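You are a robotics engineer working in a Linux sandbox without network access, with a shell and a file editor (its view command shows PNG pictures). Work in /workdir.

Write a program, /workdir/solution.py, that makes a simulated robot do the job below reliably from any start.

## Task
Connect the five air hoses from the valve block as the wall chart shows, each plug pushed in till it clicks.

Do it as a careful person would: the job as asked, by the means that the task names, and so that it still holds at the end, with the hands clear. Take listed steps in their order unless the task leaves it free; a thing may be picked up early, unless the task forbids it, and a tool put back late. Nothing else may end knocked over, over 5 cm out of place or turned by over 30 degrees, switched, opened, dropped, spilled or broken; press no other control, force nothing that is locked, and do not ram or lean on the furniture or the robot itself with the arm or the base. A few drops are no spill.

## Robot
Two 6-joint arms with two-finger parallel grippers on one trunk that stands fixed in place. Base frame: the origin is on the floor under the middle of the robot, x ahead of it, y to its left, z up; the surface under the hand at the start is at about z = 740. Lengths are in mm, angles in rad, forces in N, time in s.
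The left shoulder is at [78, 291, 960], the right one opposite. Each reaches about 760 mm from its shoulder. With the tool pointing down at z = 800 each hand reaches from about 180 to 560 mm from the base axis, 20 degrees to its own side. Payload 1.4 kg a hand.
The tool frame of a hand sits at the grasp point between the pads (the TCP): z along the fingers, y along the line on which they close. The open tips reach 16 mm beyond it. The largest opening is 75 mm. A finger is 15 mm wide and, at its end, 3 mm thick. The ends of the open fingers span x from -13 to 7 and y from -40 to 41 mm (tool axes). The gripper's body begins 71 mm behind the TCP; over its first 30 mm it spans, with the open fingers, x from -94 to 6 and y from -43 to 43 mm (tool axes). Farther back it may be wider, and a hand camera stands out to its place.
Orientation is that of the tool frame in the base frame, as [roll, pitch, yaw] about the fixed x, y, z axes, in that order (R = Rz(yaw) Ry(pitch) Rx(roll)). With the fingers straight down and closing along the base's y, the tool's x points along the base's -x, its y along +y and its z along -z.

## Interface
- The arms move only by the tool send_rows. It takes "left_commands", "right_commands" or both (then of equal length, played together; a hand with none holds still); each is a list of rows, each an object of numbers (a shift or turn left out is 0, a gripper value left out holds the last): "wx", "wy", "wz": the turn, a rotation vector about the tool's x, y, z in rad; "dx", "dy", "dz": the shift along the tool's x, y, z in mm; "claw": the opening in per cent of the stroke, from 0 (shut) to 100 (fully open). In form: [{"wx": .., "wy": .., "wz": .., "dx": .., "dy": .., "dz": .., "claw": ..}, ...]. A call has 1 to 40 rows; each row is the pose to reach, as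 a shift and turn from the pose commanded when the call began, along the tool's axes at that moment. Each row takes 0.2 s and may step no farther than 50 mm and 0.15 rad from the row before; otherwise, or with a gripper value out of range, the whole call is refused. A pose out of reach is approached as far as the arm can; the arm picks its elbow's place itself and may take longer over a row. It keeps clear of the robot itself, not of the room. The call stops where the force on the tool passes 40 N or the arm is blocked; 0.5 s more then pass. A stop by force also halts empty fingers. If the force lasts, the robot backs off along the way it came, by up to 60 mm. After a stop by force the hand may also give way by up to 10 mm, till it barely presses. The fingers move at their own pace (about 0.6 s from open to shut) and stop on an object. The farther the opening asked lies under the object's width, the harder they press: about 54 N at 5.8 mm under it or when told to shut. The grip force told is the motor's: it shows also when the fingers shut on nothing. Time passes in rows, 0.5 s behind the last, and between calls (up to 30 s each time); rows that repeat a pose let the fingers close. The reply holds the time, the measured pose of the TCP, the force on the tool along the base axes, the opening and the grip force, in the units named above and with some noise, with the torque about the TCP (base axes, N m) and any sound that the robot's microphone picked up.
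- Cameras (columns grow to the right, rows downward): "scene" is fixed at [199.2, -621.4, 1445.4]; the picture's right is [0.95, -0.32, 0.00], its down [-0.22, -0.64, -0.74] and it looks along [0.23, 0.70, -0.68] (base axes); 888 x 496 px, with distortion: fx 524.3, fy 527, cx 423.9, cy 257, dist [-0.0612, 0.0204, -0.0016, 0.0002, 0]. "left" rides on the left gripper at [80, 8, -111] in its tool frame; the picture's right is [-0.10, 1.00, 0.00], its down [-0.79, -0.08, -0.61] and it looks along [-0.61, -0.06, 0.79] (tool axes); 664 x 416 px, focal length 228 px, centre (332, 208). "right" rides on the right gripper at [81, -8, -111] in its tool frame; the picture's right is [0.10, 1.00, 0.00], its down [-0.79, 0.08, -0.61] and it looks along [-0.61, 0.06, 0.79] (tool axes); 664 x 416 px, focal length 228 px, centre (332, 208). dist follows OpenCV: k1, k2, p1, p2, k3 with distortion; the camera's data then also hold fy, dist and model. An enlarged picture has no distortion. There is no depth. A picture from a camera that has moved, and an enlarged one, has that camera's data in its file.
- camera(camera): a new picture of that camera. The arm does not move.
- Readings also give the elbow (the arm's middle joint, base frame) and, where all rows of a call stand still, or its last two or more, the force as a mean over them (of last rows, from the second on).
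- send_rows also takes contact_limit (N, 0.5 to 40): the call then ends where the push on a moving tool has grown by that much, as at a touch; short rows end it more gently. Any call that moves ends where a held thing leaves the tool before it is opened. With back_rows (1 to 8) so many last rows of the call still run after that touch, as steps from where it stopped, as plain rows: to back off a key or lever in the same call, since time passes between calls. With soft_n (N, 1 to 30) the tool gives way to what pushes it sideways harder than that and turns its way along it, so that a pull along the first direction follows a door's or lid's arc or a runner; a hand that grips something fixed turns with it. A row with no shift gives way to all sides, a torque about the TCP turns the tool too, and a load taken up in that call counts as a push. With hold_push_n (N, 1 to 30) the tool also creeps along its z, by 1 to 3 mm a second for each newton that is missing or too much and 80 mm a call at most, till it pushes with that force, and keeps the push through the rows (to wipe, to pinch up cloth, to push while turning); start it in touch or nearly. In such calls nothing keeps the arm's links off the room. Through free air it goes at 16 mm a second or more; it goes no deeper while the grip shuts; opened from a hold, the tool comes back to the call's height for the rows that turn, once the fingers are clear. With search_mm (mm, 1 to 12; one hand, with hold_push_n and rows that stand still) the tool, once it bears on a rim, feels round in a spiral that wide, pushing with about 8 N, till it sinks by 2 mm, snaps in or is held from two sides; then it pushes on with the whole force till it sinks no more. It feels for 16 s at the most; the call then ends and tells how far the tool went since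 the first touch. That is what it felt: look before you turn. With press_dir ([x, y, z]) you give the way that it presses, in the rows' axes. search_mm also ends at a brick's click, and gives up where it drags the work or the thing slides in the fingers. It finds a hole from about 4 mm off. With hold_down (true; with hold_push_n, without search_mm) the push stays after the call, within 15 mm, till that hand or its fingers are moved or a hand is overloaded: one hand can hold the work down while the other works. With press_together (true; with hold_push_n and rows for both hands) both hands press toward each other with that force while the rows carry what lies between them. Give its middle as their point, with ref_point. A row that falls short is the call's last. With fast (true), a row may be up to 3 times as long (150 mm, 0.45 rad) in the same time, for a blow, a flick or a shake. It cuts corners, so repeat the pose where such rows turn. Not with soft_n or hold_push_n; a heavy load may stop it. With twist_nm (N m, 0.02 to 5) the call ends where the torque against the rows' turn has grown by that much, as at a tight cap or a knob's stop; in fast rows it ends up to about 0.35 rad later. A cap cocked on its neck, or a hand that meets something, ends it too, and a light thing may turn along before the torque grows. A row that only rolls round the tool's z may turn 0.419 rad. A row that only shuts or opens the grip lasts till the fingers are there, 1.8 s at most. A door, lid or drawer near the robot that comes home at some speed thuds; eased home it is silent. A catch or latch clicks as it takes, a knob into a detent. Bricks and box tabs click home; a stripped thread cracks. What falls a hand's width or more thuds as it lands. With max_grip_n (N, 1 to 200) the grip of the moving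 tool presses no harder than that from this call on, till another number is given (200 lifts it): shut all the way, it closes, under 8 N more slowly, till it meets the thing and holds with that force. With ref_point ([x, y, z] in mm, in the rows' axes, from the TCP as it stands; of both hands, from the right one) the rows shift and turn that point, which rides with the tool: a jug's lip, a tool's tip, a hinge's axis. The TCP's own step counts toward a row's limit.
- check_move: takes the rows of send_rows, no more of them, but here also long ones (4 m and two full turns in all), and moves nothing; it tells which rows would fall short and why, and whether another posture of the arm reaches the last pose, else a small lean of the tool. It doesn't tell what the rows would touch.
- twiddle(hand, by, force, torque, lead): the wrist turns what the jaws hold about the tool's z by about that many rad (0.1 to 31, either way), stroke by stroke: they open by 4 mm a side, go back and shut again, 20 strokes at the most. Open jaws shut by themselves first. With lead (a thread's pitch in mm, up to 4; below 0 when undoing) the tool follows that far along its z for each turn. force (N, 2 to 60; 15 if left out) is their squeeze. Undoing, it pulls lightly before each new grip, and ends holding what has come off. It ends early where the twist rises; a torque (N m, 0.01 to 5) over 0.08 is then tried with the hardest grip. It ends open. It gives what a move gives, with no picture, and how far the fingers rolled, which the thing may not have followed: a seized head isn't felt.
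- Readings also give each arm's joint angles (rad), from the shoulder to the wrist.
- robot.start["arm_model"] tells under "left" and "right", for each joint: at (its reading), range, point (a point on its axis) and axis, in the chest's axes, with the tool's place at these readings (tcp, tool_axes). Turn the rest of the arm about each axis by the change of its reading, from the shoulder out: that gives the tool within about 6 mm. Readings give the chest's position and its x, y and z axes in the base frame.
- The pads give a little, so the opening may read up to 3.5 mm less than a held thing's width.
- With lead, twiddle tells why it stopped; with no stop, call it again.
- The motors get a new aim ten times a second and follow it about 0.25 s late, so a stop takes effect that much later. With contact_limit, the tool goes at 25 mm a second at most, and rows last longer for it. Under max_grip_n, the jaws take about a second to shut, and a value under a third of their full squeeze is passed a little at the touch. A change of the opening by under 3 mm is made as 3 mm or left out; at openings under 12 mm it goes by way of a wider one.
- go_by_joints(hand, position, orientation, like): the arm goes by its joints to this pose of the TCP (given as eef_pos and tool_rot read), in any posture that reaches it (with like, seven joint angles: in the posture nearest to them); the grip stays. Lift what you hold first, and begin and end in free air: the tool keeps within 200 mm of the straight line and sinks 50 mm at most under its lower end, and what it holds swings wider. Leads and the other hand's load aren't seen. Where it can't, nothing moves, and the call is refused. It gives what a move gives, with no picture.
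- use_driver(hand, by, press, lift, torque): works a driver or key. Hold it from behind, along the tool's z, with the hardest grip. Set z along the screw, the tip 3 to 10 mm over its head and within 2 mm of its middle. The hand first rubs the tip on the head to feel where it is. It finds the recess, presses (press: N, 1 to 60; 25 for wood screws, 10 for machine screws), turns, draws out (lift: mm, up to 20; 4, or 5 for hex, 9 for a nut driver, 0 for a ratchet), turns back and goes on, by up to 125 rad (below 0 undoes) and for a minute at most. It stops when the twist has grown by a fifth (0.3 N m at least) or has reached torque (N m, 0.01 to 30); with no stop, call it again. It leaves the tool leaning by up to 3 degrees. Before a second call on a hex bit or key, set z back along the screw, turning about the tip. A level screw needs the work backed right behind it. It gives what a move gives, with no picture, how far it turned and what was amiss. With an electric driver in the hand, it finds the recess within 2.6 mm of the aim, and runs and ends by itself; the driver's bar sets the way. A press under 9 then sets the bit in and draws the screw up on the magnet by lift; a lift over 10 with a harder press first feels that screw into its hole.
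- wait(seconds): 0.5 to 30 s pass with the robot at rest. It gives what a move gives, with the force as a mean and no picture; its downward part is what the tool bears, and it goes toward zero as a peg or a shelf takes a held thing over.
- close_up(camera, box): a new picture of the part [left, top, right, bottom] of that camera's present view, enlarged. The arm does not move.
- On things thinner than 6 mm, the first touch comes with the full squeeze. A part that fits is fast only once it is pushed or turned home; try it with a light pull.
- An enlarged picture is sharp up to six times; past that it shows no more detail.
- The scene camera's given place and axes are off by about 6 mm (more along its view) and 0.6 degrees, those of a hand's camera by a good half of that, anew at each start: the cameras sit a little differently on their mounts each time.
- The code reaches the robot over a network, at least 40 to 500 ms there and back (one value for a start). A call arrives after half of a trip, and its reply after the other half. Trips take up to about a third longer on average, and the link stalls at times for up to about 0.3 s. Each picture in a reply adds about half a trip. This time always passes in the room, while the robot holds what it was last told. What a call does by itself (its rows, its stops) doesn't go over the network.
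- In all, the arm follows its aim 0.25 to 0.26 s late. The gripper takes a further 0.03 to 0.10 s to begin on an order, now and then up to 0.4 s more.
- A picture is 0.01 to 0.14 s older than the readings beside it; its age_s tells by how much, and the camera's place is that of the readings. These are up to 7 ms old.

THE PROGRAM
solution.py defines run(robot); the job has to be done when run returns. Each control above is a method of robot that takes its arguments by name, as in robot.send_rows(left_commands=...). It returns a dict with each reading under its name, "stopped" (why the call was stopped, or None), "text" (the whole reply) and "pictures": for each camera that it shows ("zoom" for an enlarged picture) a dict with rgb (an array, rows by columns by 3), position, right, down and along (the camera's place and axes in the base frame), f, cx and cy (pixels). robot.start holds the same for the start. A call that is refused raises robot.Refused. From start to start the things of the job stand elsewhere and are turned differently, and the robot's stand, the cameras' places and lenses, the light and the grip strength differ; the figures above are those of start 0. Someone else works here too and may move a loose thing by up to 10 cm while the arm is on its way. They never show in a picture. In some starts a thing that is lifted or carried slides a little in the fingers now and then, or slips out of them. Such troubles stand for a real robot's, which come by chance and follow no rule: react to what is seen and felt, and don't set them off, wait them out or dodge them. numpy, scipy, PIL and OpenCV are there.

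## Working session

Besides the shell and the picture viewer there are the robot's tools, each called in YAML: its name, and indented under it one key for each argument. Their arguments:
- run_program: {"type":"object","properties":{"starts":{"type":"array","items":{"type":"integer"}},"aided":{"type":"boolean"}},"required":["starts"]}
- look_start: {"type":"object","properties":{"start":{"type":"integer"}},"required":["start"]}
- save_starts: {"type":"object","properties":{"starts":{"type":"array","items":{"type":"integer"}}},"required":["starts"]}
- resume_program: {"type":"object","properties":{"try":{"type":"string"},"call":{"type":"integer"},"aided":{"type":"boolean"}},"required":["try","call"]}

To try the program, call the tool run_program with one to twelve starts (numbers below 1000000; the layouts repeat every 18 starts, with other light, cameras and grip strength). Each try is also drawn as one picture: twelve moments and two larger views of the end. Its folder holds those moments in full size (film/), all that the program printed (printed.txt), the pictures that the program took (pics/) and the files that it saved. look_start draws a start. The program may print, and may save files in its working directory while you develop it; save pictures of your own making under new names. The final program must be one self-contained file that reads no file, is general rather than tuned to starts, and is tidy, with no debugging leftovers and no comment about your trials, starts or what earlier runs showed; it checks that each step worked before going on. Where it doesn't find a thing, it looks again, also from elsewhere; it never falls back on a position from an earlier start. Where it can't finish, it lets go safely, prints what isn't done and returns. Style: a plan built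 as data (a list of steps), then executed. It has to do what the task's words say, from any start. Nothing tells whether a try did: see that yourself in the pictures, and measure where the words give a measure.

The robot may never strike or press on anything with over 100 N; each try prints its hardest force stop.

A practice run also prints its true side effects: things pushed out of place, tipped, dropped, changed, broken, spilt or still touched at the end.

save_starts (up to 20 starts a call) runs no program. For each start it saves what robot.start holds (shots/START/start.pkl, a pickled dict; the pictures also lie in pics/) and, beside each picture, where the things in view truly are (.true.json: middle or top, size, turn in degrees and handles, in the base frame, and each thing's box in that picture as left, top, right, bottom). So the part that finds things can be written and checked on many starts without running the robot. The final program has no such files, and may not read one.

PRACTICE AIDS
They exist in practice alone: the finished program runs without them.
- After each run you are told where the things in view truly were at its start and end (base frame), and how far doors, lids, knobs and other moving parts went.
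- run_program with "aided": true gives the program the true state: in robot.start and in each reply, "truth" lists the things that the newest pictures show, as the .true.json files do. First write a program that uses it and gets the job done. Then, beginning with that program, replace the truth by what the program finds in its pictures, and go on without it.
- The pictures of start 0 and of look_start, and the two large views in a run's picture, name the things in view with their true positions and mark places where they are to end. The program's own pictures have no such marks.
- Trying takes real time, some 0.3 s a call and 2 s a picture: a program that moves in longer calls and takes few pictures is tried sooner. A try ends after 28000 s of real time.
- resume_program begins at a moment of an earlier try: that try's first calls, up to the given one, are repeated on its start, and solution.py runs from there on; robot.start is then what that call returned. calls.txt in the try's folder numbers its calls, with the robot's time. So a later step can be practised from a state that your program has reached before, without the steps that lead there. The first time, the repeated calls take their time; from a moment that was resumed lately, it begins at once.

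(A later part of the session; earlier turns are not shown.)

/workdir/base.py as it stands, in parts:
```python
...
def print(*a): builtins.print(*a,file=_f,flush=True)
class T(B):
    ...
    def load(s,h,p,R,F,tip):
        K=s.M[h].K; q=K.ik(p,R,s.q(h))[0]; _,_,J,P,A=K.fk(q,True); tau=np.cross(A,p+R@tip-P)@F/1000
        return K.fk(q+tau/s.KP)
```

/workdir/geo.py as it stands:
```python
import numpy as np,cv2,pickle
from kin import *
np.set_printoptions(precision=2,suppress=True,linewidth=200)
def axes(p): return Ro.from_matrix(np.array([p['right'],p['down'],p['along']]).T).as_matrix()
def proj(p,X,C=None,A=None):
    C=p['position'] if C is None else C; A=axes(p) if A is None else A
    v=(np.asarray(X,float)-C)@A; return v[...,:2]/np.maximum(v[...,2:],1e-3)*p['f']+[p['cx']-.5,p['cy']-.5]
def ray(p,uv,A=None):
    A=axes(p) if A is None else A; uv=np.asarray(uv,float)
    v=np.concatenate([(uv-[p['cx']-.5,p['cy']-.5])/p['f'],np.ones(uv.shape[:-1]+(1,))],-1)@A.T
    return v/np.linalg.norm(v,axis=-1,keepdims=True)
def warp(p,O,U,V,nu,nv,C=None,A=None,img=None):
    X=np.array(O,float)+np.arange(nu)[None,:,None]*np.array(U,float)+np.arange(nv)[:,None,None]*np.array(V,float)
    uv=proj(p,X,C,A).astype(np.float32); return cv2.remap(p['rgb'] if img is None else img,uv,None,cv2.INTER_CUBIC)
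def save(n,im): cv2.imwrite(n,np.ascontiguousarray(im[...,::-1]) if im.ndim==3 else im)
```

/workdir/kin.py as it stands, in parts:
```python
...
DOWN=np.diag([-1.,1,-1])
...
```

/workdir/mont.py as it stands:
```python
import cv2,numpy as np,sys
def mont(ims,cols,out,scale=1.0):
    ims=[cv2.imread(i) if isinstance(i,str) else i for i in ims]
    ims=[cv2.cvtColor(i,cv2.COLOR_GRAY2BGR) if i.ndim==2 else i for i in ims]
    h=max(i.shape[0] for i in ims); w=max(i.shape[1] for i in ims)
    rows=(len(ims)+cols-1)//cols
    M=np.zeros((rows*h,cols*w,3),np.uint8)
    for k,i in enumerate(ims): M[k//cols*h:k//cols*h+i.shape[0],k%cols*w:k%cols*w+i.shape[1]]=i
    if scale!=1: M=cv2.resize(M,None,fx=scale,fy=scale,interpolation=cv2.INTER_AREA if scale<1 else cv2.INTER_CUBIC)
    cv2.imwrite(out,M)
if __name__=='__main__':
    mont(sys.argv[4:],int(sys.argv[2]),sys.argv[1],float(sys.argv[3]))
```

View /workdir/start0/pics/000_scene.png

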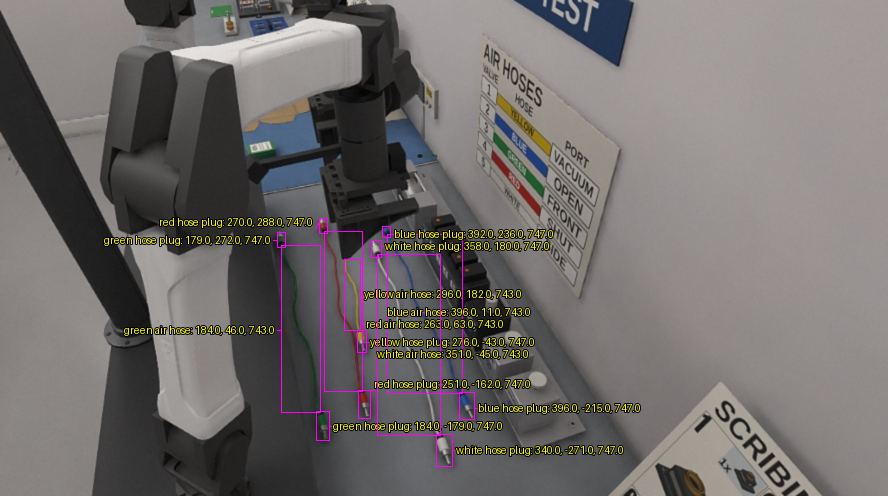

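```bash
cd /workdir && cat s4.py && cat s5.py && cat exp1.py && ls runs/005_start4 runs/005_start4/pics runs/004_start4/pics | head -120; cat runs/005_start4/calls.txt | cut -c1-200
```

```text
from geo import *
import sys
from scipy.optimize import least_squares
def plugs(L):
    T={}
    for k,r in L:
        for t in r.get('truth',[]): T[(t['name'],tuple(t.get('centre',())))]=t
    out=[]
    for t in T.values():
        if 'plug' in t['name']:
            col=t['name'].split()[0]; c=np.array(t['centre']); a=np.radians(t['yaw']-90); d=np.array([np.cos(a),np.sin(a),0])
            hs=np.array([x for x in T.values() if x['name']==col+' air hose'][0]['corners']); e=hs[np.argmin(np.linalg.norm(hs-c,axis=1))]
            if d@(c-e)<0: d=-d
            if not any(np.linalg.norm(o[1]-c)<3 for o in out): out.append((col,c,d))
    return out
def cmask(rgb,col):
    h,s,v=cv2.split(cv2.cvtColor(cv2.GaussianBlur(rgb,(0,0),.6),cv2.COLOR_RGB2HSV)); h=h.astype(int)
    h0=dict(yellow=24,blue=109,green=68,red=0)[col]
    return ((np.abs((h-h0+90)%180-90)<12)&(s>110)&(v>50)).astype(np.uint8)
def gather(L):
    P=plugs(L); obs=[]
    for i,(k,r) in enumerate(L):
        if k=='rows': last=r
        if k in('left','right'):
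            p=r['pictures'][k]; o=[]
            for col,c,d in P:
                if col=='white': continue
                X=c-8*d; u=proj(p,X); v=X-p['position']; z=v@p['along']
                if z<50 or not(15<u[0]<650 and 15<u[1]<400) or abs(v@d)/np.linalg.norm(v)>.8: continue
                rad=7*p['f']/z; m=cmask(p['rgb'],col); n=max(3,int(rad*1.2)|1)
                m=cv2.morphologyEx(m,cv2.MORPH_OPEN,cv2.getStructuringElement(cv2.MORPH_ELLIPSE,(n,n)))
                N,lab,st,ce=cv2.connectedComponentsWithStats(m)
                c_=[j for j in range(1,N) if np.linalg.norm(ce[j]-u)<40 and 2.5<st[j,4]/rad**2<9 and st[j,0]>0 and st[j,1]>0 and st[j,0]+st[j,2]<664]
                if len(c_)==1: o.append((X,ce[c_[0]]))
            obs.append(dict(i=i,h=k,p=p,q=np.array(last[k+'_joint angles'])[[0,1,3,4,5,6]],o=o,pos=np.array(last[k+'_eef_pos']),R=Ro.from_euler('xyz',last[k+'_tool_rot']).as_matrix(),F=np.r_[last[k+'_wrist_force'],last[k+'_wrist_torque']]))
    return obs
def cam(K,o,x):
    a,A=K.fk(o['q']); b,B=K.fk(o['q']+x[:6]); D=B@A.T
    return b+D@(o['p']['position']-a)+B@x[6:9], D@axes(o['p'])@rv(x[9:12])
if __name__=='__main__':
  for s in (4,9,6):
    L=pickle.load(open(f'runs/004_start{s}/log.pkl','rb')); obs=gather(L); X={}
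    for h in('left','right'):
        K=Kin(L[0][1],h); O=[o for o in obs if o['h']==h and o['o']]
        def res(x):
            r=[]
            for o in O:
                C,A=cam(K,o,x); r.append((proj(o['p'],[a for a,b in o['o']],C,A)-[b for a,b in o['o']]).ravel())
            return np.r_[np.concatenate(r),x[:6]/.05,x[6:9]/4,x[9:]/.02]
        f=least_squares(res,np.zeros(12),loss='soft_l1'); x=X[h]=f.x
        e=np.array([K.fk(o['q']+x[:6])[0]-K.fk(o['q'])[0] for o in O])
        print(s,h,len(f.fun),'med',np.median(np.abs(f.fun[:-12])).round(2),np.degrees(x[:6]),x[6:9],np.degrees(x[9:]),'tcp err',e.mean(0),e.std(0))
    pickle.dump(X,open(f'v/x{s}.pkl','wb'))
from s4 import *
import scipy.sparse as sp, scipy.sparse.linalg as spl
def skew(v):
    S=np.zeros(v.shape[:-1]+(3,3)); S[...,0,1]=-v[...,2];S[...,0,2]=v[...,1];S[...,1,2]=-v[...,0]; return S-np.swapaxes(S,-1,-2)
for s in (4,9,6):
    L=pickle.load(open(f'runs/004_start{s}/log.pkl','rb')); obs=gather(L); X=pickle.load(open(f'v/x{s}.pkl','rb'))
    sift=cv2.SIFT_create(contrastThreshold=.02); mask=np.full((416,664),255,np.uint8); cv2.fillPoly(mask,[np.array([[332,165],[410,250],[415,305],[490,310],[490,416],[175,416],[175,310],[250,305],[255,250]])],0)
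    Ks={h:Kin(L[0][1],h) for h in X}
    for o in obs:
        o['C'],o['A']=cam(Ks[o['h']],o,X[o['h']]); kp,o['d']=sift.detectAndCompute(cv2.cvtColor(o['p']['rgb'],cv2.COLOR_RGB2GRAY),mask)
        o['uv']=np.array([k.pt for k in kp])-.25; o['r']=ray(o['p'],o['uv'],o['A'])
    ci=[];pi=[];uv=[];P=[]
    for i,a in enumerate(obs):
        for j,b in enumerate(obs[:i]):
            m=cv2.BFMatcher().knnMatch(a['d'],b['d'],2); m=[x for x,y in m if x.distance<.7*y.distance]
            for x in m:
                r1,r2=a['r'][x.queryIdx],b['r'][x.trainIdx]
                if r1@r2>.997: continue
                t=np.linalg.lstsq(np.c_[r1,-r2],b['C']-a['C'],rcond=None)[0]; X1=a['C']+t[0]*r1; X2=b['C']+t[1]*r2
                if t.min()>70 and t.max()<1200 and np.linalg.norm(X1-X2)<.04*t.mean() and X1[2]>715 and X1[0]<720 and (X1[0]>440 or X1[2]<780):
                    ci+=[i,j];pi+=[len(P)]*2;uv+=[a['uv'][x.queryIdx],b['uv'][x.trainIdx]];P.append((X1+X2)/2)
    nf=len(P)
    for i,a in enumerate(obs):
        for Xp,u in a['o']: ci.append(i);pi.append(len(P));uv.append(u);P.append(Xp)
    ci,pi,uv,P=map(np.array,(ci,pi,uv,P)); C=np.array([o['C'] for o in obs]);A=np.array([o['A'] for o in obs]); n=len(ci);nc=len(obs)
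    for it in range(40):
        v=np.einsum('ni,nij->nj',P[pi]-C[ci],A[ci]); e=v[:,:2]/v[:,2:]*227.5+[331.5,207.5]-uv
        sc=max(.4,4*.85**it); w=1/(1+(e**2).sum(1)/sc**2)**.5
        D=np.zeros((n,2,3));D[:,0,0]=D[:,1,1]=1;D[:,:,2]=-v[:,:2]/v[:,2:];D*=(227.5/v[:,2]*w)[:,None,None]
        Jp=D@np.swapaxes(A[ci],1,2); J=np.concatenate([-Jp,D@skew(v)/200,Jp*(pi<nf)[:,None,None]],2)
        cols=np.concatenate([ci[:,None]*6+np.arange(6),nc*6+pi[:,None]*3+np.arange(3)],1)
        J=sp.csr_matrix((J.ravel(),(np.repeat(np.arange(2*n),9),np.repeat(cols,2,0).ravel())),shape=(2*n,nc*6+3*len(P)))
        H=(J.T@J+1e-4*sp.eye(J.shape[1])).tocsr(); g=-J.T@(e*w[:,None]).ravel(); k=nc*6
        Vb=H[k:,k:].tobsr((3,3)); Vi=sp.bsr_matrix((np.linalg.inv(Vb.data),Vb.indices,Vb.indptr)); W=H[:k,k:]
        S=(H[:k,:k]-W@Vi@W.T).toarray(); dc=np.linalg.solve(S,g[:k]-W@(Vi@g[k:])); dp=Vi@(g[k:]-W.T@dc)
        dc=dc.reshape(-1,6); C=C+dc[:,:3];A=A@rv(dc[:,3:]/200);P=P+dp.reshape(-1,3)
    sd=np.sqrt(np.diag(np.linalg.inv(S))).reshape(-1,6)*.4
    print(s,n,np.median(np.abs(e[pi<nf])),np.median(np.abs(e[pi>=nf])),np.median(sd,0))
    for o,c,a,d in zip(obs,C,A,sd): o.update(C=c,A=a,sd=d); del o['d']
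    pickle.dump((obs,P),open(f'v/ba{s}.pkl','wb'))
import numpy as np, pickle, time, os
from scipy.spatial.transform import Rotation as Ro
DOWN=np.diag([-1.,1,-1])
def rot(yaw,tilt): return Ro.from_euler('z',yaw,degrees=True).as_matrix()@Ro.from_euler('y',-tilt,degrees=True).as_matrix()@DOWN
class B:
    def __init__(s,robot): s.r=robot; s.last=robot.start; s.log=[]
    def pose(s,h): return np.array(s.last[h+'_eef_pos'],float),Ro.from_euler('xyz',s.last[h+'_tool_rot']).as_matrix()
    def move(s,h,p,R,claw=None,step=30,**kw):
        p0,R0=s.pose(h); d=R0.T@(np.array(p)-p0); w=Ro.from_matrix(R0.T@R).as_rotvec()
        n=int(max(1,np.ceil(np.linalg.norm(d)/step),np.ceil(np.linalg.norm(w)/0.12)))
        rows=[dict(zip(['dx','dy','dz','wx','wy','wz'],map(float,np.r_[d,w]*k/n))) for k in range(1,n+1)]
        if claw is not None:
            for r in rows: r['claw']=claw
        t=time.time()
        s.last=s.r.send_rows(**{h+'_commands':rows},**kw)
        p1,R1=s.pose(h)
        print('move',h,n,np.round(p1-p,1),np.round(np.degrees(Ro.from_matrix(R1@R.T).as_rotvec()),1),s.last['stopped'],list(s.last['pictures']),round(time.time()-t,2),s.last['t'])
        s.log.append(s.last)
    def cam(s,c,box=None):
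        t=time.time()
        r=s.r.camera(camera=c) if box is None else s.r.close_up(camera=c,box=box)
        print('cam',c,box,list(r),{k:{a:(b if a!='rgb' else b.shape) for a,b in v.items()} for k,v in r['pictures'].items()},round(time.time()-t,2))
        s.log.append(r); return r
def run(robot):
    print(os.getcwd())
    b=B(robot)
    r=b.cam('scene',[480,240,640,350]); print(r['text'])
    b.cam('scene',[550,280,760,450])
    b.cam('scene',[470,390,620,470])
    b.cam('scene',[420,220,560,310])
    b.move('right',[400,-150,900],rot(0,20)); print(b.last['text'], list(b.last))
    b.move('left',[400,200,900],rot(0,20))
    b.cam('left');b.cam('right')
    b.move('left',[430,60,800],rot(0,25),claw=20)
    b.move('right',[430,-200,800],rot(0,25),claw=20)
    b.cam('left');b.cam('right');b.cam('scene')
    b.cam('left',[232,100,432,240])
    b.cam('left',[277,140,387,209])
    b.move('left',[430,60,800],rot(0,25),claw=100)
    b.move('right',[430,-200,800],rot(0,25),claw=100)
    b.cam('left');b.cam('right')
    b.cam('left',[232,130,432,330])
    r=robot.check_move(left_commands=[dict(dx=-100),dict(dx=-200),dict(dx=-400)]);print(r)
    pickle.dump(b.log,open('log.pkl','wb'))
runs/004_start4/pics:
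000_left.json
000_left.png
000_right.json
000_right.png
000_scene.json
000_scene.png
006_left.json
006_left.png
009_left.json
009_left.png
011_left.json
011_left.png
013_left.json
013_left.png
016_left.json
016_left.png
018_left.json
018_left.png
020_left.json
020_left.png
023_left.json
023_left.png
025_left.json
025_left.png
028_left.json
028_left.png
030_left.json
030_left.png
033_left.json
033_left.png
035_left.json
035_left.png
038_left.json
038_left.png
040_left.json
040_left.png
042_left.json
042_left.png
045_left.json
045_left.png
047_left.json
047_left.png
050_left.json
050_left.png
052_left.json
052_left.png
054_left.json
054_left.png
057_left.json
057_left.png
059_left.json
059_left.png
061_left.json
061_left.png
064_left.json
064_left.png
066_left.json
066_left.png
068_left.json
068_left.png
071_left.json
071_left.png
073_left.json
073_left.png
075_left.json
075_left.png
082_right.json
082_right.png
084_right.json
084_right.png
086_right.json
086_right.png
089_right.json
089_right.png
091_right.json
091_right.png
093_right.json
093_right.png
096_right.json
096_right.png
098_right.json
098_right.png
100_right.json
100_right.png
103_right.json
103_right.png
105_right.json
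105_right.png
107_right.json
107_right.png
110_right.json
110_right.png
112_right.json
112_right.png
115_right.json
115_right.png
117_right.json
117_right.png
119_right.json
119_right.png
122_right.json
122_right.png
124_right.json
124_right.png
126_right.json
126_right.png
129_right.json
129_right.png
131_right.json
131_right.png
133_right.json
133_right.png
135_right.json
135_right.png
138_right.json
138_right.png
140_right.json
140_right.png
142_right.json
1 3.0 s send_rows
2 4.8 s send_rows
3 4.8 s close_up
4 4.9 s close_up
5 6.5 s send_rows
6 6.6 s close_up
7 9.0 s send_rows
8 9.1 s camera
9 9.1 s close_up
10 12.6 s send_rows
11 13.3 s send_rows
12 13.4 s camera
13 13.5 s close_up
14 16.2 s send_rows
15 16.2 s close_up
16 16.3 s close_up
17 17.3 s send_rows
18 17.4 s close_up
19 18.6 s send_rows
20 18.7 s close_up
21 18.8 s close_up
22 21.8 s send_rows
23 21.9 s camera
24 23.1 s send_rows
25 23.9 s send_rows
26 24.6 s send_rows
27 24.7 s camera
28 24.8 s close_up
29 24.9 s close_up
```

```bash
cd /workdir && ls runs/005_start4/pics/*.png runs/009_start4/pics/*.png; python3 mont.py v/a.png 3 0.8 runs/005_start4/pics/00[4689]_*.png runs/005_start4/pics/01[2358]_*.png runs/005_start4/pics/02[078]_*.png; python3 mont.py v/b.png 4 0.6 $(ls runs/004_start4/pics/*_left.png | head -25 | tail -24)
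```

```text
runs/005_start4/pics/000_left.png
runs/005_start4/pics/000_right.png
runs/005_start4/pics/000_scene.png
runs/005_start4/pics/003_zoom.png
runs/005_start4/pics/004_zoom.png
runs/005_start4/pics/007_zoom.png
runs/005_start4/pics/009_left.png
runs/005_start4/pics/010_zoom.png
runs/005_start4/pics/014_left.png
runs/005_start4/pics/015_zoom.png
runs/005_start4/pics/017_zoom.png
runs/005_start4/pics/018_zoom.png
runs/005_start4/pics/020_zoom.png
runs/005_start4/pics/023_zoom.png
runs/005_start4/pics/024_zoom.png
runs/005_start4/pics/026_scene.png
runs/005_start4/pics/030_left.png
runs/005_start4/pics/031_zoom.png
runs/005_start4/pics/032_zoom.png
runs/009_start4/pics/035_zoom.png
runs/009_start4/pics/038_zoom.png
runs/009_start4/pics/043_zoom.png
runs/009_start4/pics/044_zoom.png
runs/009_start4/pics/054_zoom.png
runs/009_start4/pics/055_zoom.png
runs/009_start4/pics/066_zoom.png
runs/009_start4/pics/068_zoom.png
runs/009_start4/pics/069_zoom.png
```

View /workdir/v/a.png

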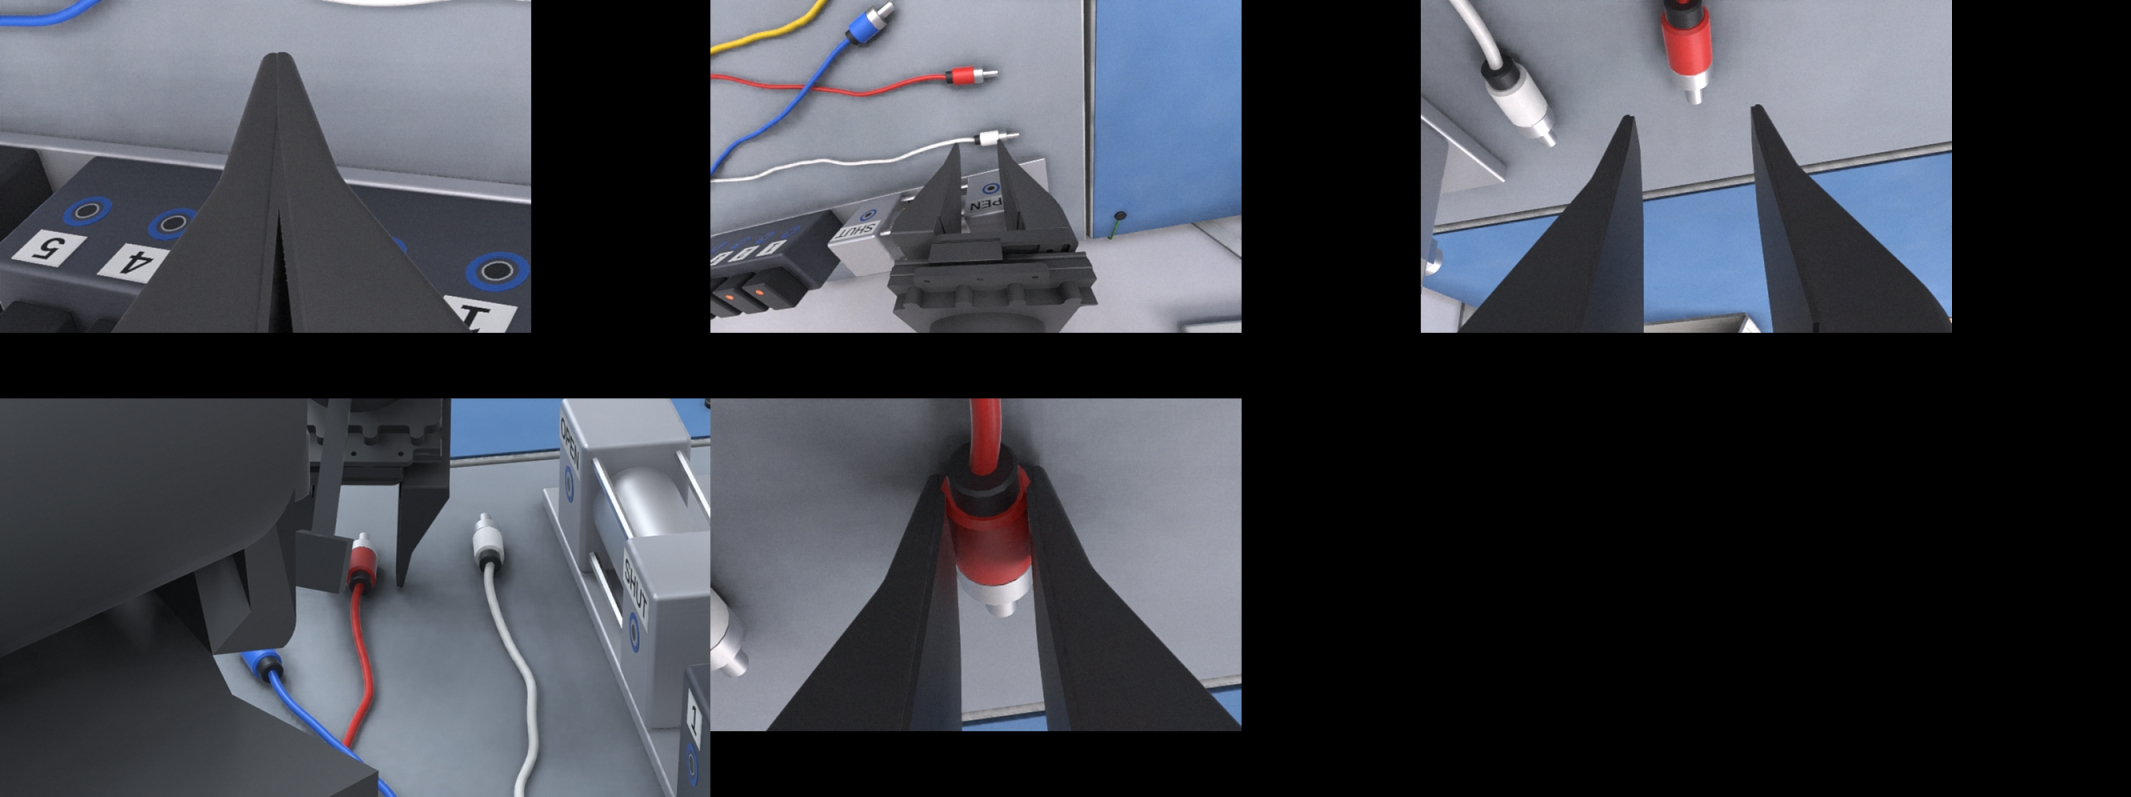

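View /workdir/v/b.png

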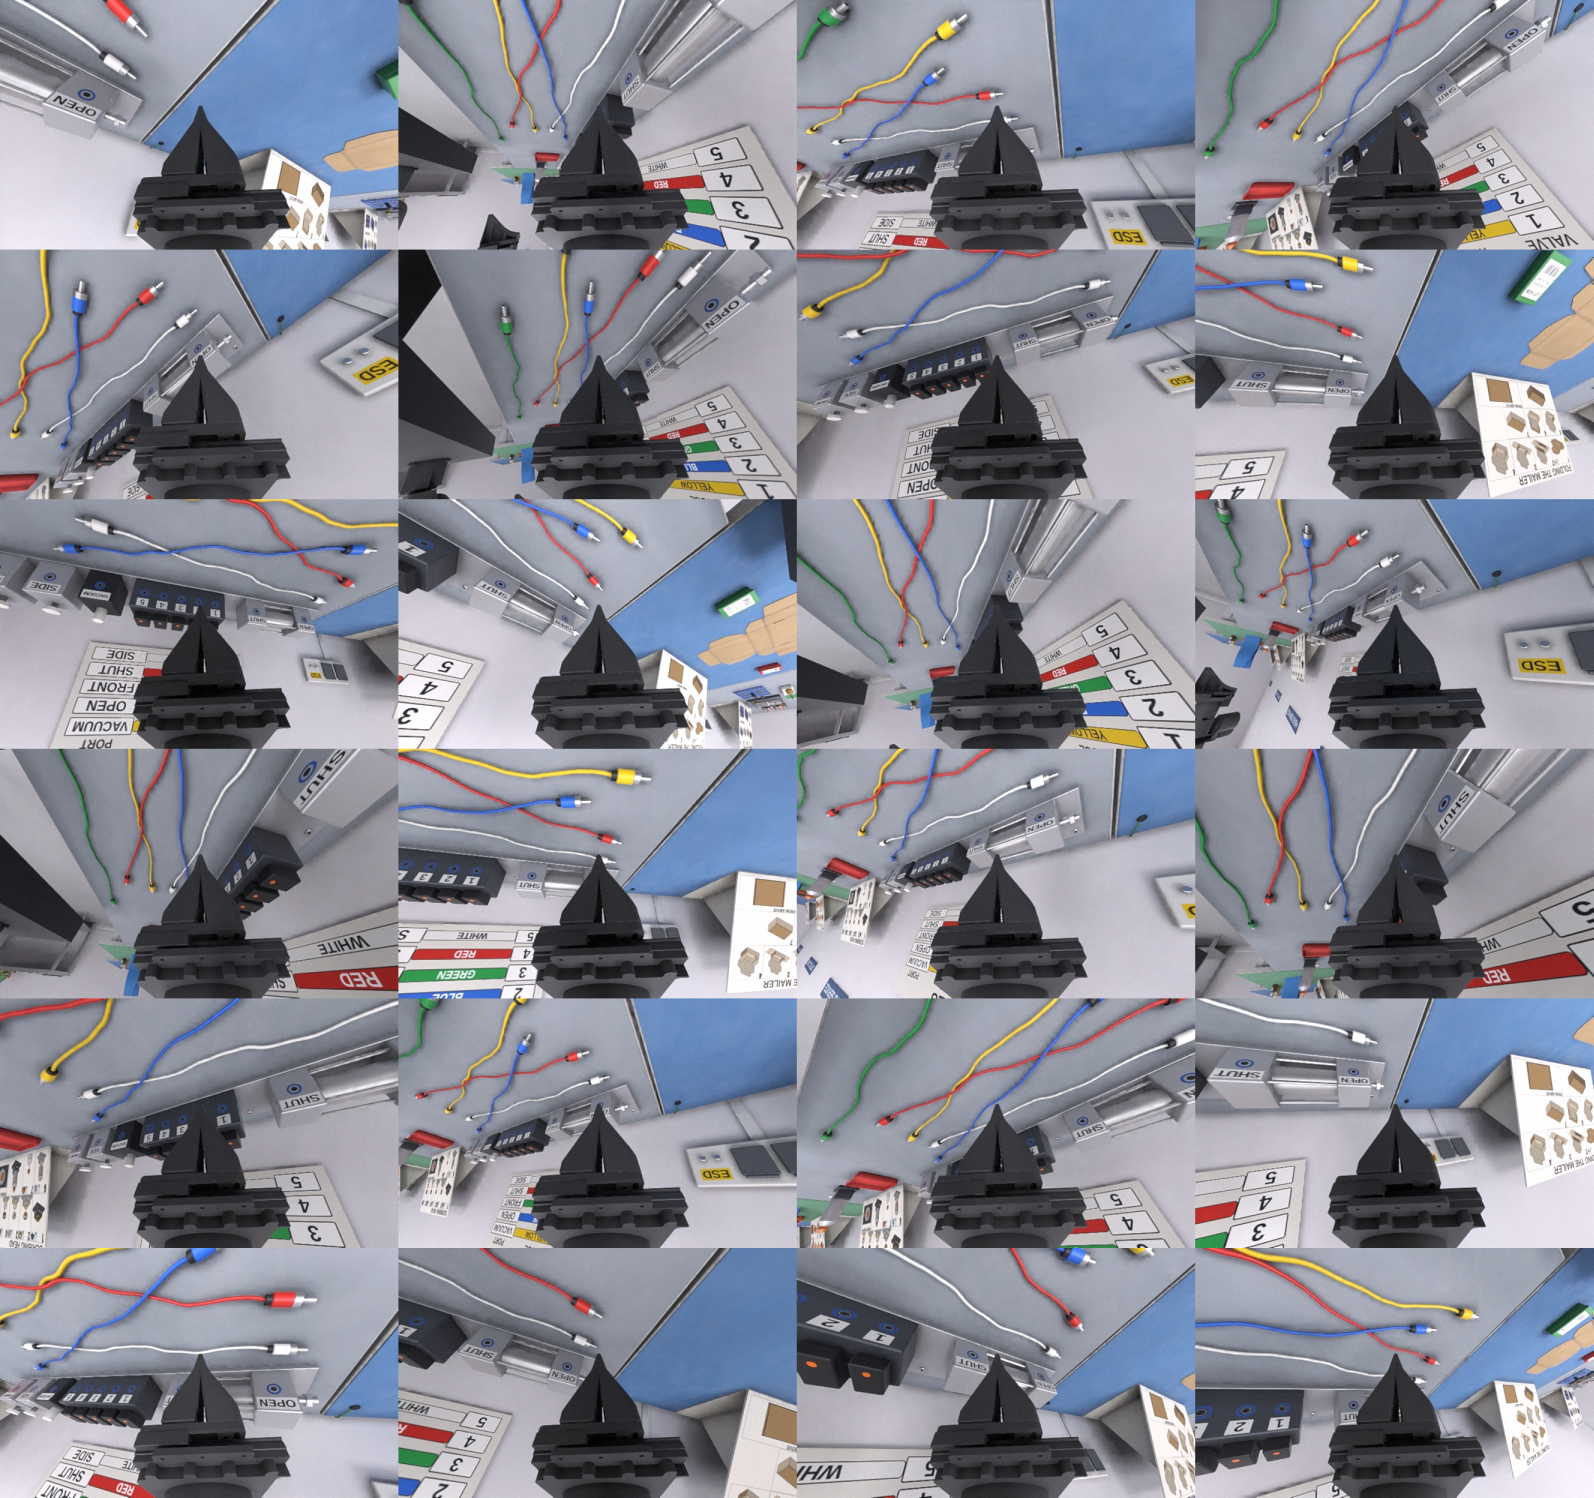

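```bash
cd /workdir && python3 mont.py v/a.png 3 1 runs/005_start4/pics/{007,010,017,031}_zoom.png runs/009_start4/pics/{038,043,054,066,068}_zoom.png; cat runs/009_start4/log.txt | cut -c1-220 | tail -62 | head -48; python3 - <<'E'
import pickle
L=pickle.load(open('/workdir/runs/009_start4/log.pkl','rb'))
r=L[10][1]; print(r['text']); print(list(r))
print([ (k,{a:b for a,b in v.items() if a!='rgb'}) for k,v in L[3][1]['pictures'].items()])
E
```

```text
     tau [-0.34  0.31 -0.45 -0.2   0.05 -0.07] [-5.57, 2.47, 1.53]
     truth [([474.0, 70.0, 782.0], 82.0, 88)]
6 l 3  [461.1, 65.0, 797.2] [3.131, 0.431, 3.119] F [-5.2, 2.6, 2.5] [0.0, -0.11, 0.03] w 12.2 1.4 30.1 
     tau [-0.45  0.5  -0.36 -0.38  0.09 -0.07] [-6.4, 2.6, 2.55]
     truth [([474.0, 70.0, 782.0], 77.0, 88)]
7 cam left
8 cam scene
9 l 3  [461.0, 64.8, 797.1] [3.14, 0.454, 3.129] F [0.3, -0.7, 1.5] [-0.01, 0.14, -0.06] w 12.2 1.3 31.4 
     tau [-0.17 -0.8   0.32 -0.58  0.23 -0.02] [0.12, -1.06, 0.93]
     truth [([474.0, 70.0, 782.0], 84.0, 89)]
10 l 3  [461.8, 64.8, 796.9] [3.141, 0.461, 3.133] F [-3.2, -0.7, 2.3] [-0.03, 0.05, -0.03] w 12.2 1.0 32.6 
     tau [-0.65 -1.03 -0.69 -0.9   0.36 -0.04] [-1.7, -1.15, 1.74]
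     truth [([474.0, 70.0, 782.0], 86.0, 89)]
11 l 3  [464.6, 65.3, 797.9] [3.14, 0.471, 3.138] F [-8.3, 2.3, 0.8] [-0.02, 0.04, 0.02] w 12.2 1.7 33.8 
     tau [-1.05 -1.19 -1.44 -1.24  0.46 -0.06] [-9.54, 3.09, 0.73]
     truth [([476.0, 70.0, 782.0], 88.0, 90)]
12 l 3  [468.3, 65.5, 797.9] [3.138, 0.478, -3.141] F [-10.4, 2.4, 1.8] [-0.06, 0.02, 0.08] w 12.2 1.5 34.9 
     tau [-1.58 -1.48 -2.28 -1.6   0.55 -0.1 ] [-12.3, 3.59, 0.62]
     truth [([480.0, 70.0, 782.0], 90.0, 90)]
13 l 3  [469.9, 66.2, 798.2] [3.136, 0.475, 3.136] F [-13.4, 2.6, -0.9] [0.09, 0.15, 0.03] w 12.2 1.3 36.1 
     tau [-2.1  -1.33 -3.62 -2.01  0.74 -0.06] [-16.29, 4.01, -0.37]
     truth [([480.0, 70.0, 782.0], 88.0, 90)]
14 l 3  [470.9, 66.8, 798.8] [3.133, 0.468, 3.135] F [-15.0, 2.6, 0.5] [0.06, 0.12, 0.03] w 12.2 2.0 37.3 
     tau [-2.48 -1.73 -3.73 -2.56  0.92 -0.06] [-17.06, 3.5, 0.05]
     truth [([480.0, 70.0, 782.0], 85.0, 89)]
15 l 3  [472.1, 67.2, 798.8] [3.131, 0.471, 3.133] F [-17.9, 2.3, 1.9] [-0.06, 0.01, 0.09] w 12.2 1.2 38.4 
     tau [-2.95 -1.94 -4.64 -2.94  1.06 -0.03] [-16.85, 2.04, 2.38]
     truth [([481.0, 70.0, 782.0], 85.0, 89)]
16 l 3  [473.1, 67.4, 799.1] [3.129, 0.47, 3.135] F [-19.1, 2.3, 0.8] [0.03, 0.11, 0.04] w 12.2 1.6 39.6 
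     tau [-3.45 -2.27 -5.12 -3.4   1.2  -0.06] [-22.31, 4.2, 1.35]
     truth [([482.0, 70.0, 782.0], 84.0, 89)]
17 cam left
18 cam scene
19 l 3  [472.2, 66.7, 798.9] [3.124, 0.457, 3.131] F [-19.2, 4.7, 0.4] [0.0, -0.02, 0.03] w 12.2 1.4 41.0 
     tau [-2.71 -2.07 -2.84 -2.77  0.89 -0.08] [-17.13, 3.36, 2.69]
     truth [([482.0, 70.0, 783.0], 82.0, 89)]
20 l 3  [471.0, 66.3, 798.4] [3.126, 0.454, 3.128] F [-7.7, -1.2, 2.6] [0.1, 0.1, 0.04] w 12.2 1.2 42.1 
     tau [-1.77 -1.55 -1.5  -1.94  0.6  -0.05] [-7.06, -1.07, 2.86]
     truth [([482.0, 70.0, 783.0], 82.0, 89)]
21 l 3  [469.9, 65.2, 797.9] [3.128, 0.45, 3.124] F [-3.0, -2.0, 3.5] [0.08, -0.02, 0.04] w 12.2 1.8 43.3 
     tau [-0.87 -1.27  0.31 -1.15  0.32 -0.02] [-2.37, -1.94, 3.22]
     truth [([482.0, 70.0, 782.0], 82.0, 89)]
22 l 3  [467.5, 64.2, 797.5] [3.131, 0.445, 3.126] F [-0.9, -0.5, 2.7] [0.05, -0.03, -0.01] w 12.2 1.4 44.5 
     tau [-0.08 -0.71  1.67 -0.36  0.02 -0.06] None
     truth [([481.0, 70.0, 783.0], 82.0, 89)]
23 l 3  [462.8, 61.6, 796.8] [-3.136, 0.443, 3.126] F [3.5, -1.2, 3.8] [-0.02, -0.1, -0.02] w 12.2 1.6 45.6 
     tau [ 0.67  0.36  1.88  0.61 -0.18 -0.07] [5.59, -2.6, 1.97]
     truth [([479.0, 70.0, 782.0], 84.0, 89)]
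t: 32.6
left_eef_pos: [461.8, 64.8, 796.9]
left_tool_rot: [3.141, 0.461, 3.133]
left_wrist_force: [-3.2, -0.7, 2.3]
left_mean force: [-1.7, -1.15, 1.74]
left_wrist_torque: [-0.03, 0.05, -0.03]
left_width: 12.2
left_grasp_force: 57.2
left_joint angles: [0.569, 0.7, 0.0, 1.644, 0.401, 1.81, 0.513]
left_elbow: [220.0, 198.2, 1162.0]
right_eef_pos: [200.2, -560.4, 1000.1]
right_tool_rot: [-3.14, 0.005, 2.442]
right_wrist_force: [0.1, -1.4, -0.4]
right_mean force: [-0.18, -0.2, 0.09]
right_wrist_torque: [0.0, 0.04, -0.03]
right_width: 74.9
right_grasp_force: 0.0
right_joint angles: [-1.028, 0.248, 0.0, 1.466, 1.422, 1.571, -0.328]
right_elbow: [103.9, -372.0, 1216.1]
left joints allow a turn about the tool's z of: [2.618, -1.571]
chest position: [-0.0, 0.0, 960.0]
chest axes: [[1.0, 0.0, 0.0002], [0.0, 1.0, 0.0], [-0.0002, 0.0, 1.0]]
['stopped', 'text', 't', 'left_eef_pos', 'left_tool_rot', 'left_wrist_force', 'left_mean force', 'left_wrist_torque', 'left_width', 'left_grasp_force', 'left_joint angles', 'left_elbow', 'right_eef_pos', 'right_tool_rot', 'right_wrist_force', 'right_mean force', 'right_wrist_torque', 'right_width', 'right_grasp_force', 'right_joint angles', 'right_elbow', "left joints allow a turn about the tool's z of", 'chest position', 'chest axes', 'truth', 'pictures']
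[('zoom', {'position': array([338.4,  72.5, 859.6]), 'right': array([0.0954, 0.9945, 0.0426]), 'down': array([ 0.4259, -0.0795,  0.9013]), 'along': array([ 0.8997, -0.0679, -0.4311]), 'f': 1135.9, 'cx': 334.5, 'cy': 250.4, 'age_s': 0.037})]
```

View /workdir/v/a.png

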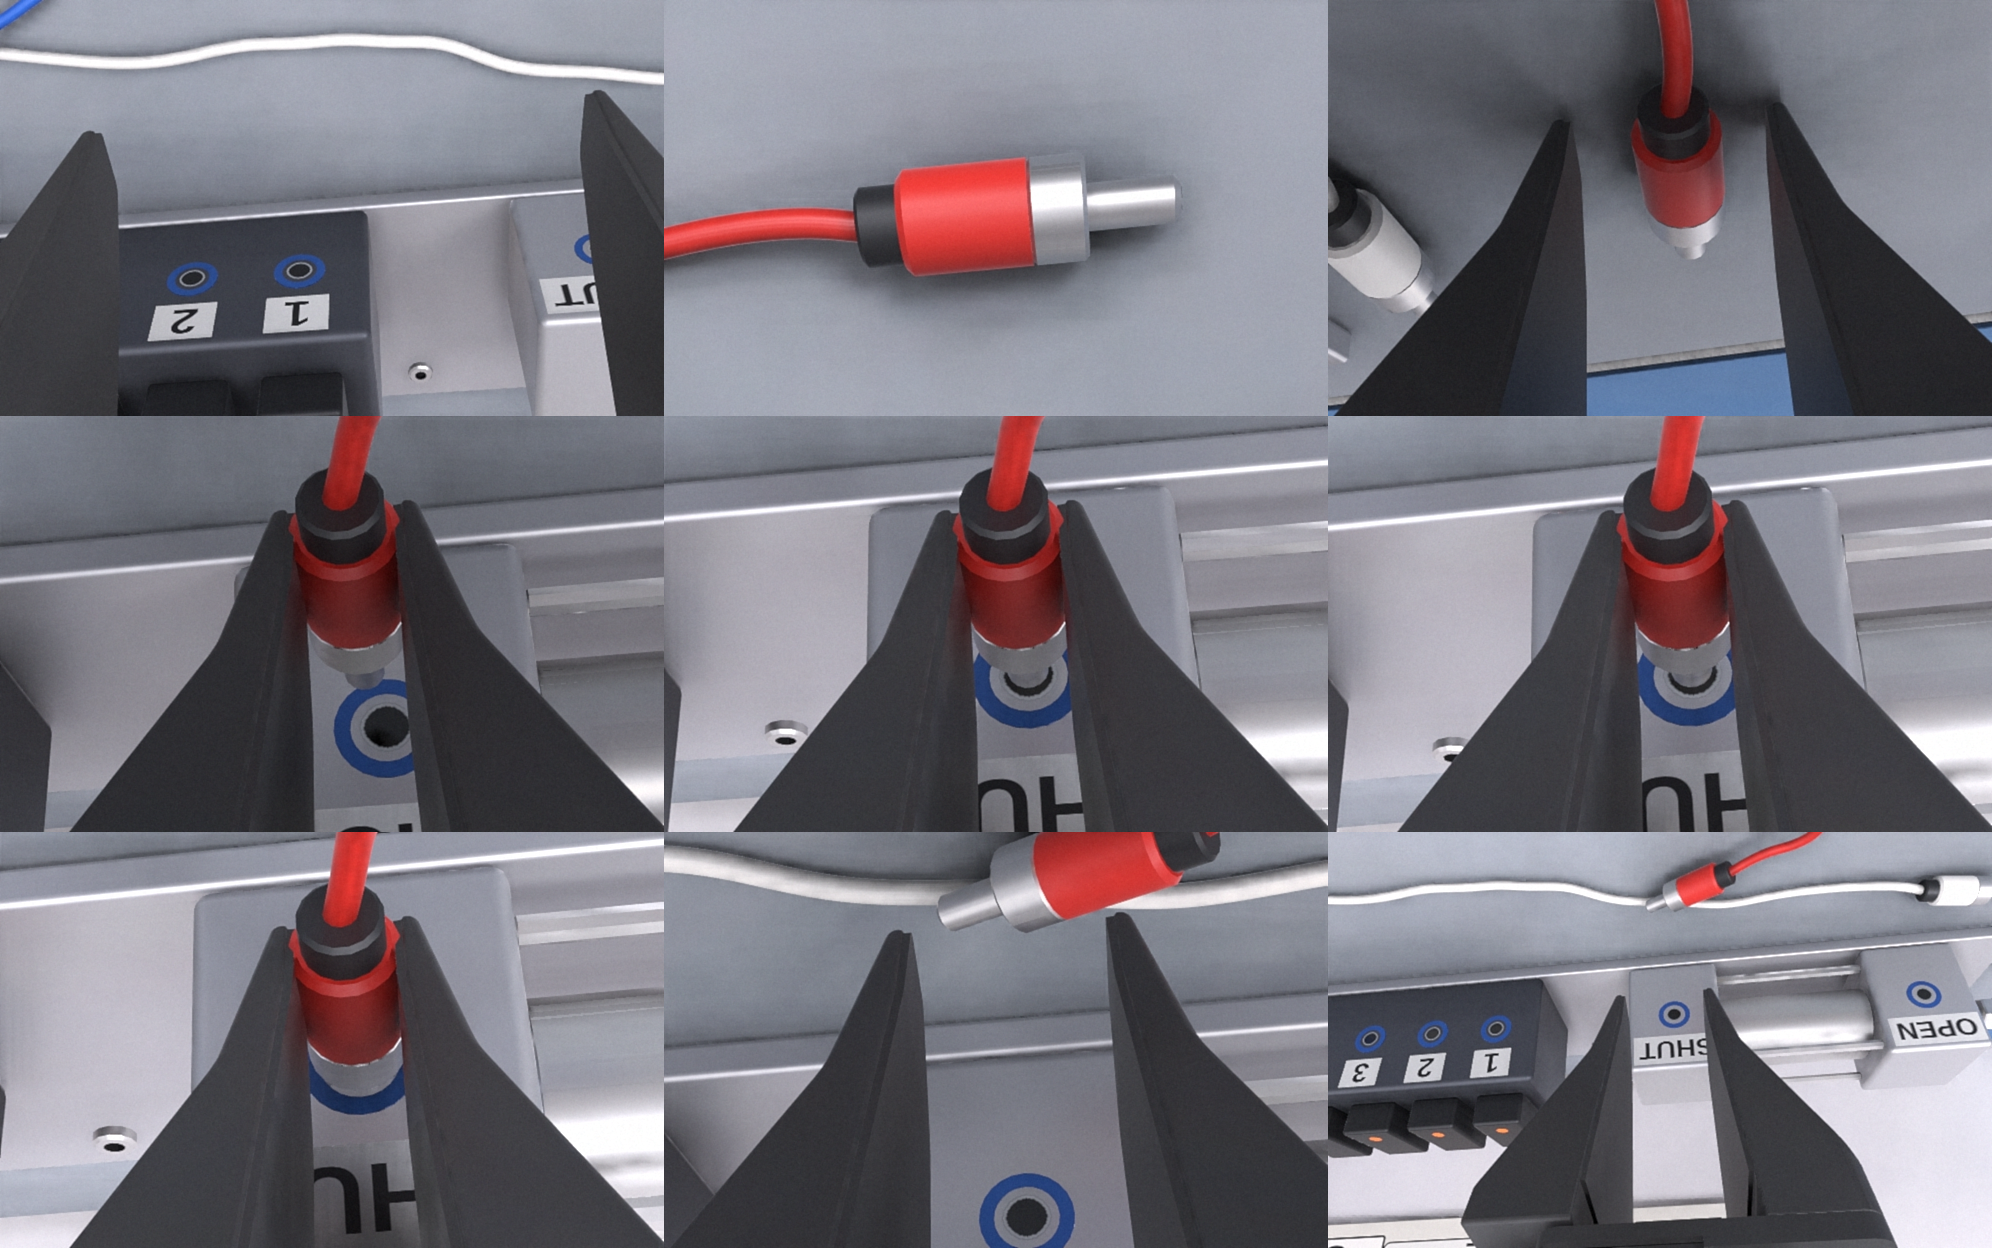

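```bash
cd /workdir && df -h . | tail -1; cat > s14.py <<'E'
from geo import *
out=[]
for s in (4,6,9):
    obs,P=pickle.load(open(f'v/ba{s}.pkl','rb'))
    st=pickle.load(open(f'shots/{s}/start.pkl','rb'))
    for o in obs:
        if s==4 and o['h']=='left': print(o['i'],o['pos'],np.degrees(Ro.from_matrix(o['R']@DOWN).as_euler('ZXY')).round())
print(st['arm_model'])
E
python3 s14.py | cut -c1-1500 | tail -8; cat s8.py | head -30; python3 - <<'E'
import sys; sys.path.insert(0,'/workdir')
from geo import *
obs,P=pickle.load(open('/workdir/v/ba4.pkl','rb'))
ims=[]
for k in (8,10,12,40,41,42):
    o=obs[k]; a=warp(o['p'],[645.5,-100+230,782+330],[0,-1,0],[0,0,-1],460,280,o['C'],o['A']); ims.append(a)
save('/workdir/v/a.png',np.vstack([np.hstack(ims[:3]),np.hstack(ims[3:])]))
E
```

```text
/dev/vda        252G  2.0G   80G   3% /
51 [353.9  66.7 824.7] [ 31.  15. -16.]
53 [412.2 198.6 871. ] [-33.  14. -17.]
55 [358.6 324.2 898.7] [-27.  -4. -24.]
57 [374.6 120.3 802.1] [-11.  -7. -34.]
59 [427.5  87.5 829.2] [38. -6. -6.]
61 [460.1  13.7 911.9] [  3.   3. -29.]
63 [378.6 228.7 802.6] [-17.  -0. -16.]
{'left': {'at': [0.1974, 0.13073, 0.0, 1.5125, 1.49871, 1.57586, 0.19809], 'range': [[-2.58309, 3.01942], [-1.53589, 2.05949], [0.0, 0.0], [0.03491, 3.05433], [-1.53589, 1.53589], [0.03491, 3.10669], [-2.05949, 2.05949]], 'point': [[60.0, 300.0, -40.9], [79.6, 296.1, 0.0], [79.6, 296.1, 0.0], [113.3, 289.3, 261.7], [357.2, 240.5, 303.9], [395.9, 232.8, 229.9], [357.2, 240.7, 194.6]], 'axis': [[0.0, 0.0, -1.0], [0.1961, 0.9806, 0.0], [0.0, 0.0, 0.0], [0.1961, 0.9806, 0.0], [0.1961, 0.9806, 0.0], [0.9806, -0.1961, -0.0003], [-0.0007, -0.0049, 1.0]], 'slides': [False, False, False, False, False, False, False], 'tcp': [313.3, 241.4, 63.5], 'tool_axes': [[-1.0, -0.0007, -0.0007], [-0.0007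, 1.0, 0.0049], [0.0007, 0.0049, -1.0]]}, 'right': {'at': [0.78679, 0.33877, 0.0, 1.35001, 1.45072, 1.56259, 0.78243], 'range': [[-2.58309, 3.01942], [-1.53589, 2.05949], [0.0, 0.0], [0.03491, 3.05433], [-1.53589, 1.53589], [0.03491, 3.10669], [-2.05949, 2.05949]], 'point': [[60.0, -300.0, -40.9], [74.1, -285.8, 0.0], [74.1, -285.8, 0.0], [136.1, -223.7, 249.0], [312.9, -46.4, 279.7], [340.9, -18.3, 205.8], [312.8, -46.1, 170.4]], 'axis': [[0.0, 0.0, 1.0], [-0.7081, 0.7061, 0.0], [0.0, 0.0, 0.0], [-0.7081, 0.7061, 0.0], [-0.7081, 0.7061, 0.0], [-0.7061, -0.7081, -0.0021], [-0.0043, 0.0072, -1.0]], 'slides': [False, False, False, False, False, False, False], 'tcp': [268.3, -45.3, 39.6], 'tool_axes': [[-1.0, -0.0044, 0.0043], [-0.0044, 1.0, 0.0072], [-0.0043, 0.0072, -1.0]]}}
from s4 import *
out=[]
mask=np.full((416,664),255,np.uint8); cv2.fillPoly(mask,[np.array([[332,165],[410,250],[415,305],[490,310],[490,416],[175,416],[175,310],[250,305],[255,250]])],0)
def plane(Q):
    f=least_squares(lambda x:Q[:,0]-x[0]-x[1]*Q[:,1]-x[2]*(Q[:,2]-Q[:,2].mean()),[np.median(Q[:,0]),0,0],loss='cauchy',f_scale=.5); return f.x
def mosaic(obs,O,U,V,nu,nv):
    X=np.array(O,float)+np.arange(nu)[None,:,None]*np.array(U,float)+np.arange(nv)[:,None,None]*np.array(V,float); N=np.cross(U,V);N/=np.linalg.norm(N)
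    S=0;W=1e-30
    for o in obs:
        if o['h']!='right' and 0: continue
        v=X-o['C']; d=np.linalg.norm(v,axis=-1); w=(np.abs(v@N)/d*150/d)**6*(warp(o['p'],O,U,V,nu,nv,o['C'],o['A'],mask)>250)
        S=S+w[...,None]*warp(o['p'],O,U,V,nu,nv,o['C'],o['A']);W=W+w
    return (S/W[...,None]).astype(np.uint8)
for s in (4,9,6):
    obs,P=pickle.load(open(f'v/ba{s}.pkl','rb'))
    Q=P[(P[:,2]>775)&(P[:,2]<815)&(np.abs(P[:,1])<300)&(P[:,0]>450)]; f=plane(Q)
    Q=P[(P[:,2]>900)&(np.abs(P[:,1])<200)]; g=plane(Q); print(s,f[0],np.degrees(f[1:]),'wall',g[0],np.degrees(g[1:]))
    if s!=6: out.append(mosaic(obs,[f[0]+400*f[1],400,860],np.array([-f[1],-1,0])*.4,[0,0,-.4],2000,320))
    if s==9: out.append(cv2.resize(mosaic(obs,[g[0]+400*g[1],400,1120],np.array([-g[1],-1,0])*.8,[0,0,-.8],1000,330),None,fx=2,fy=2))
save('v/a.png',np.vstack(out))
```

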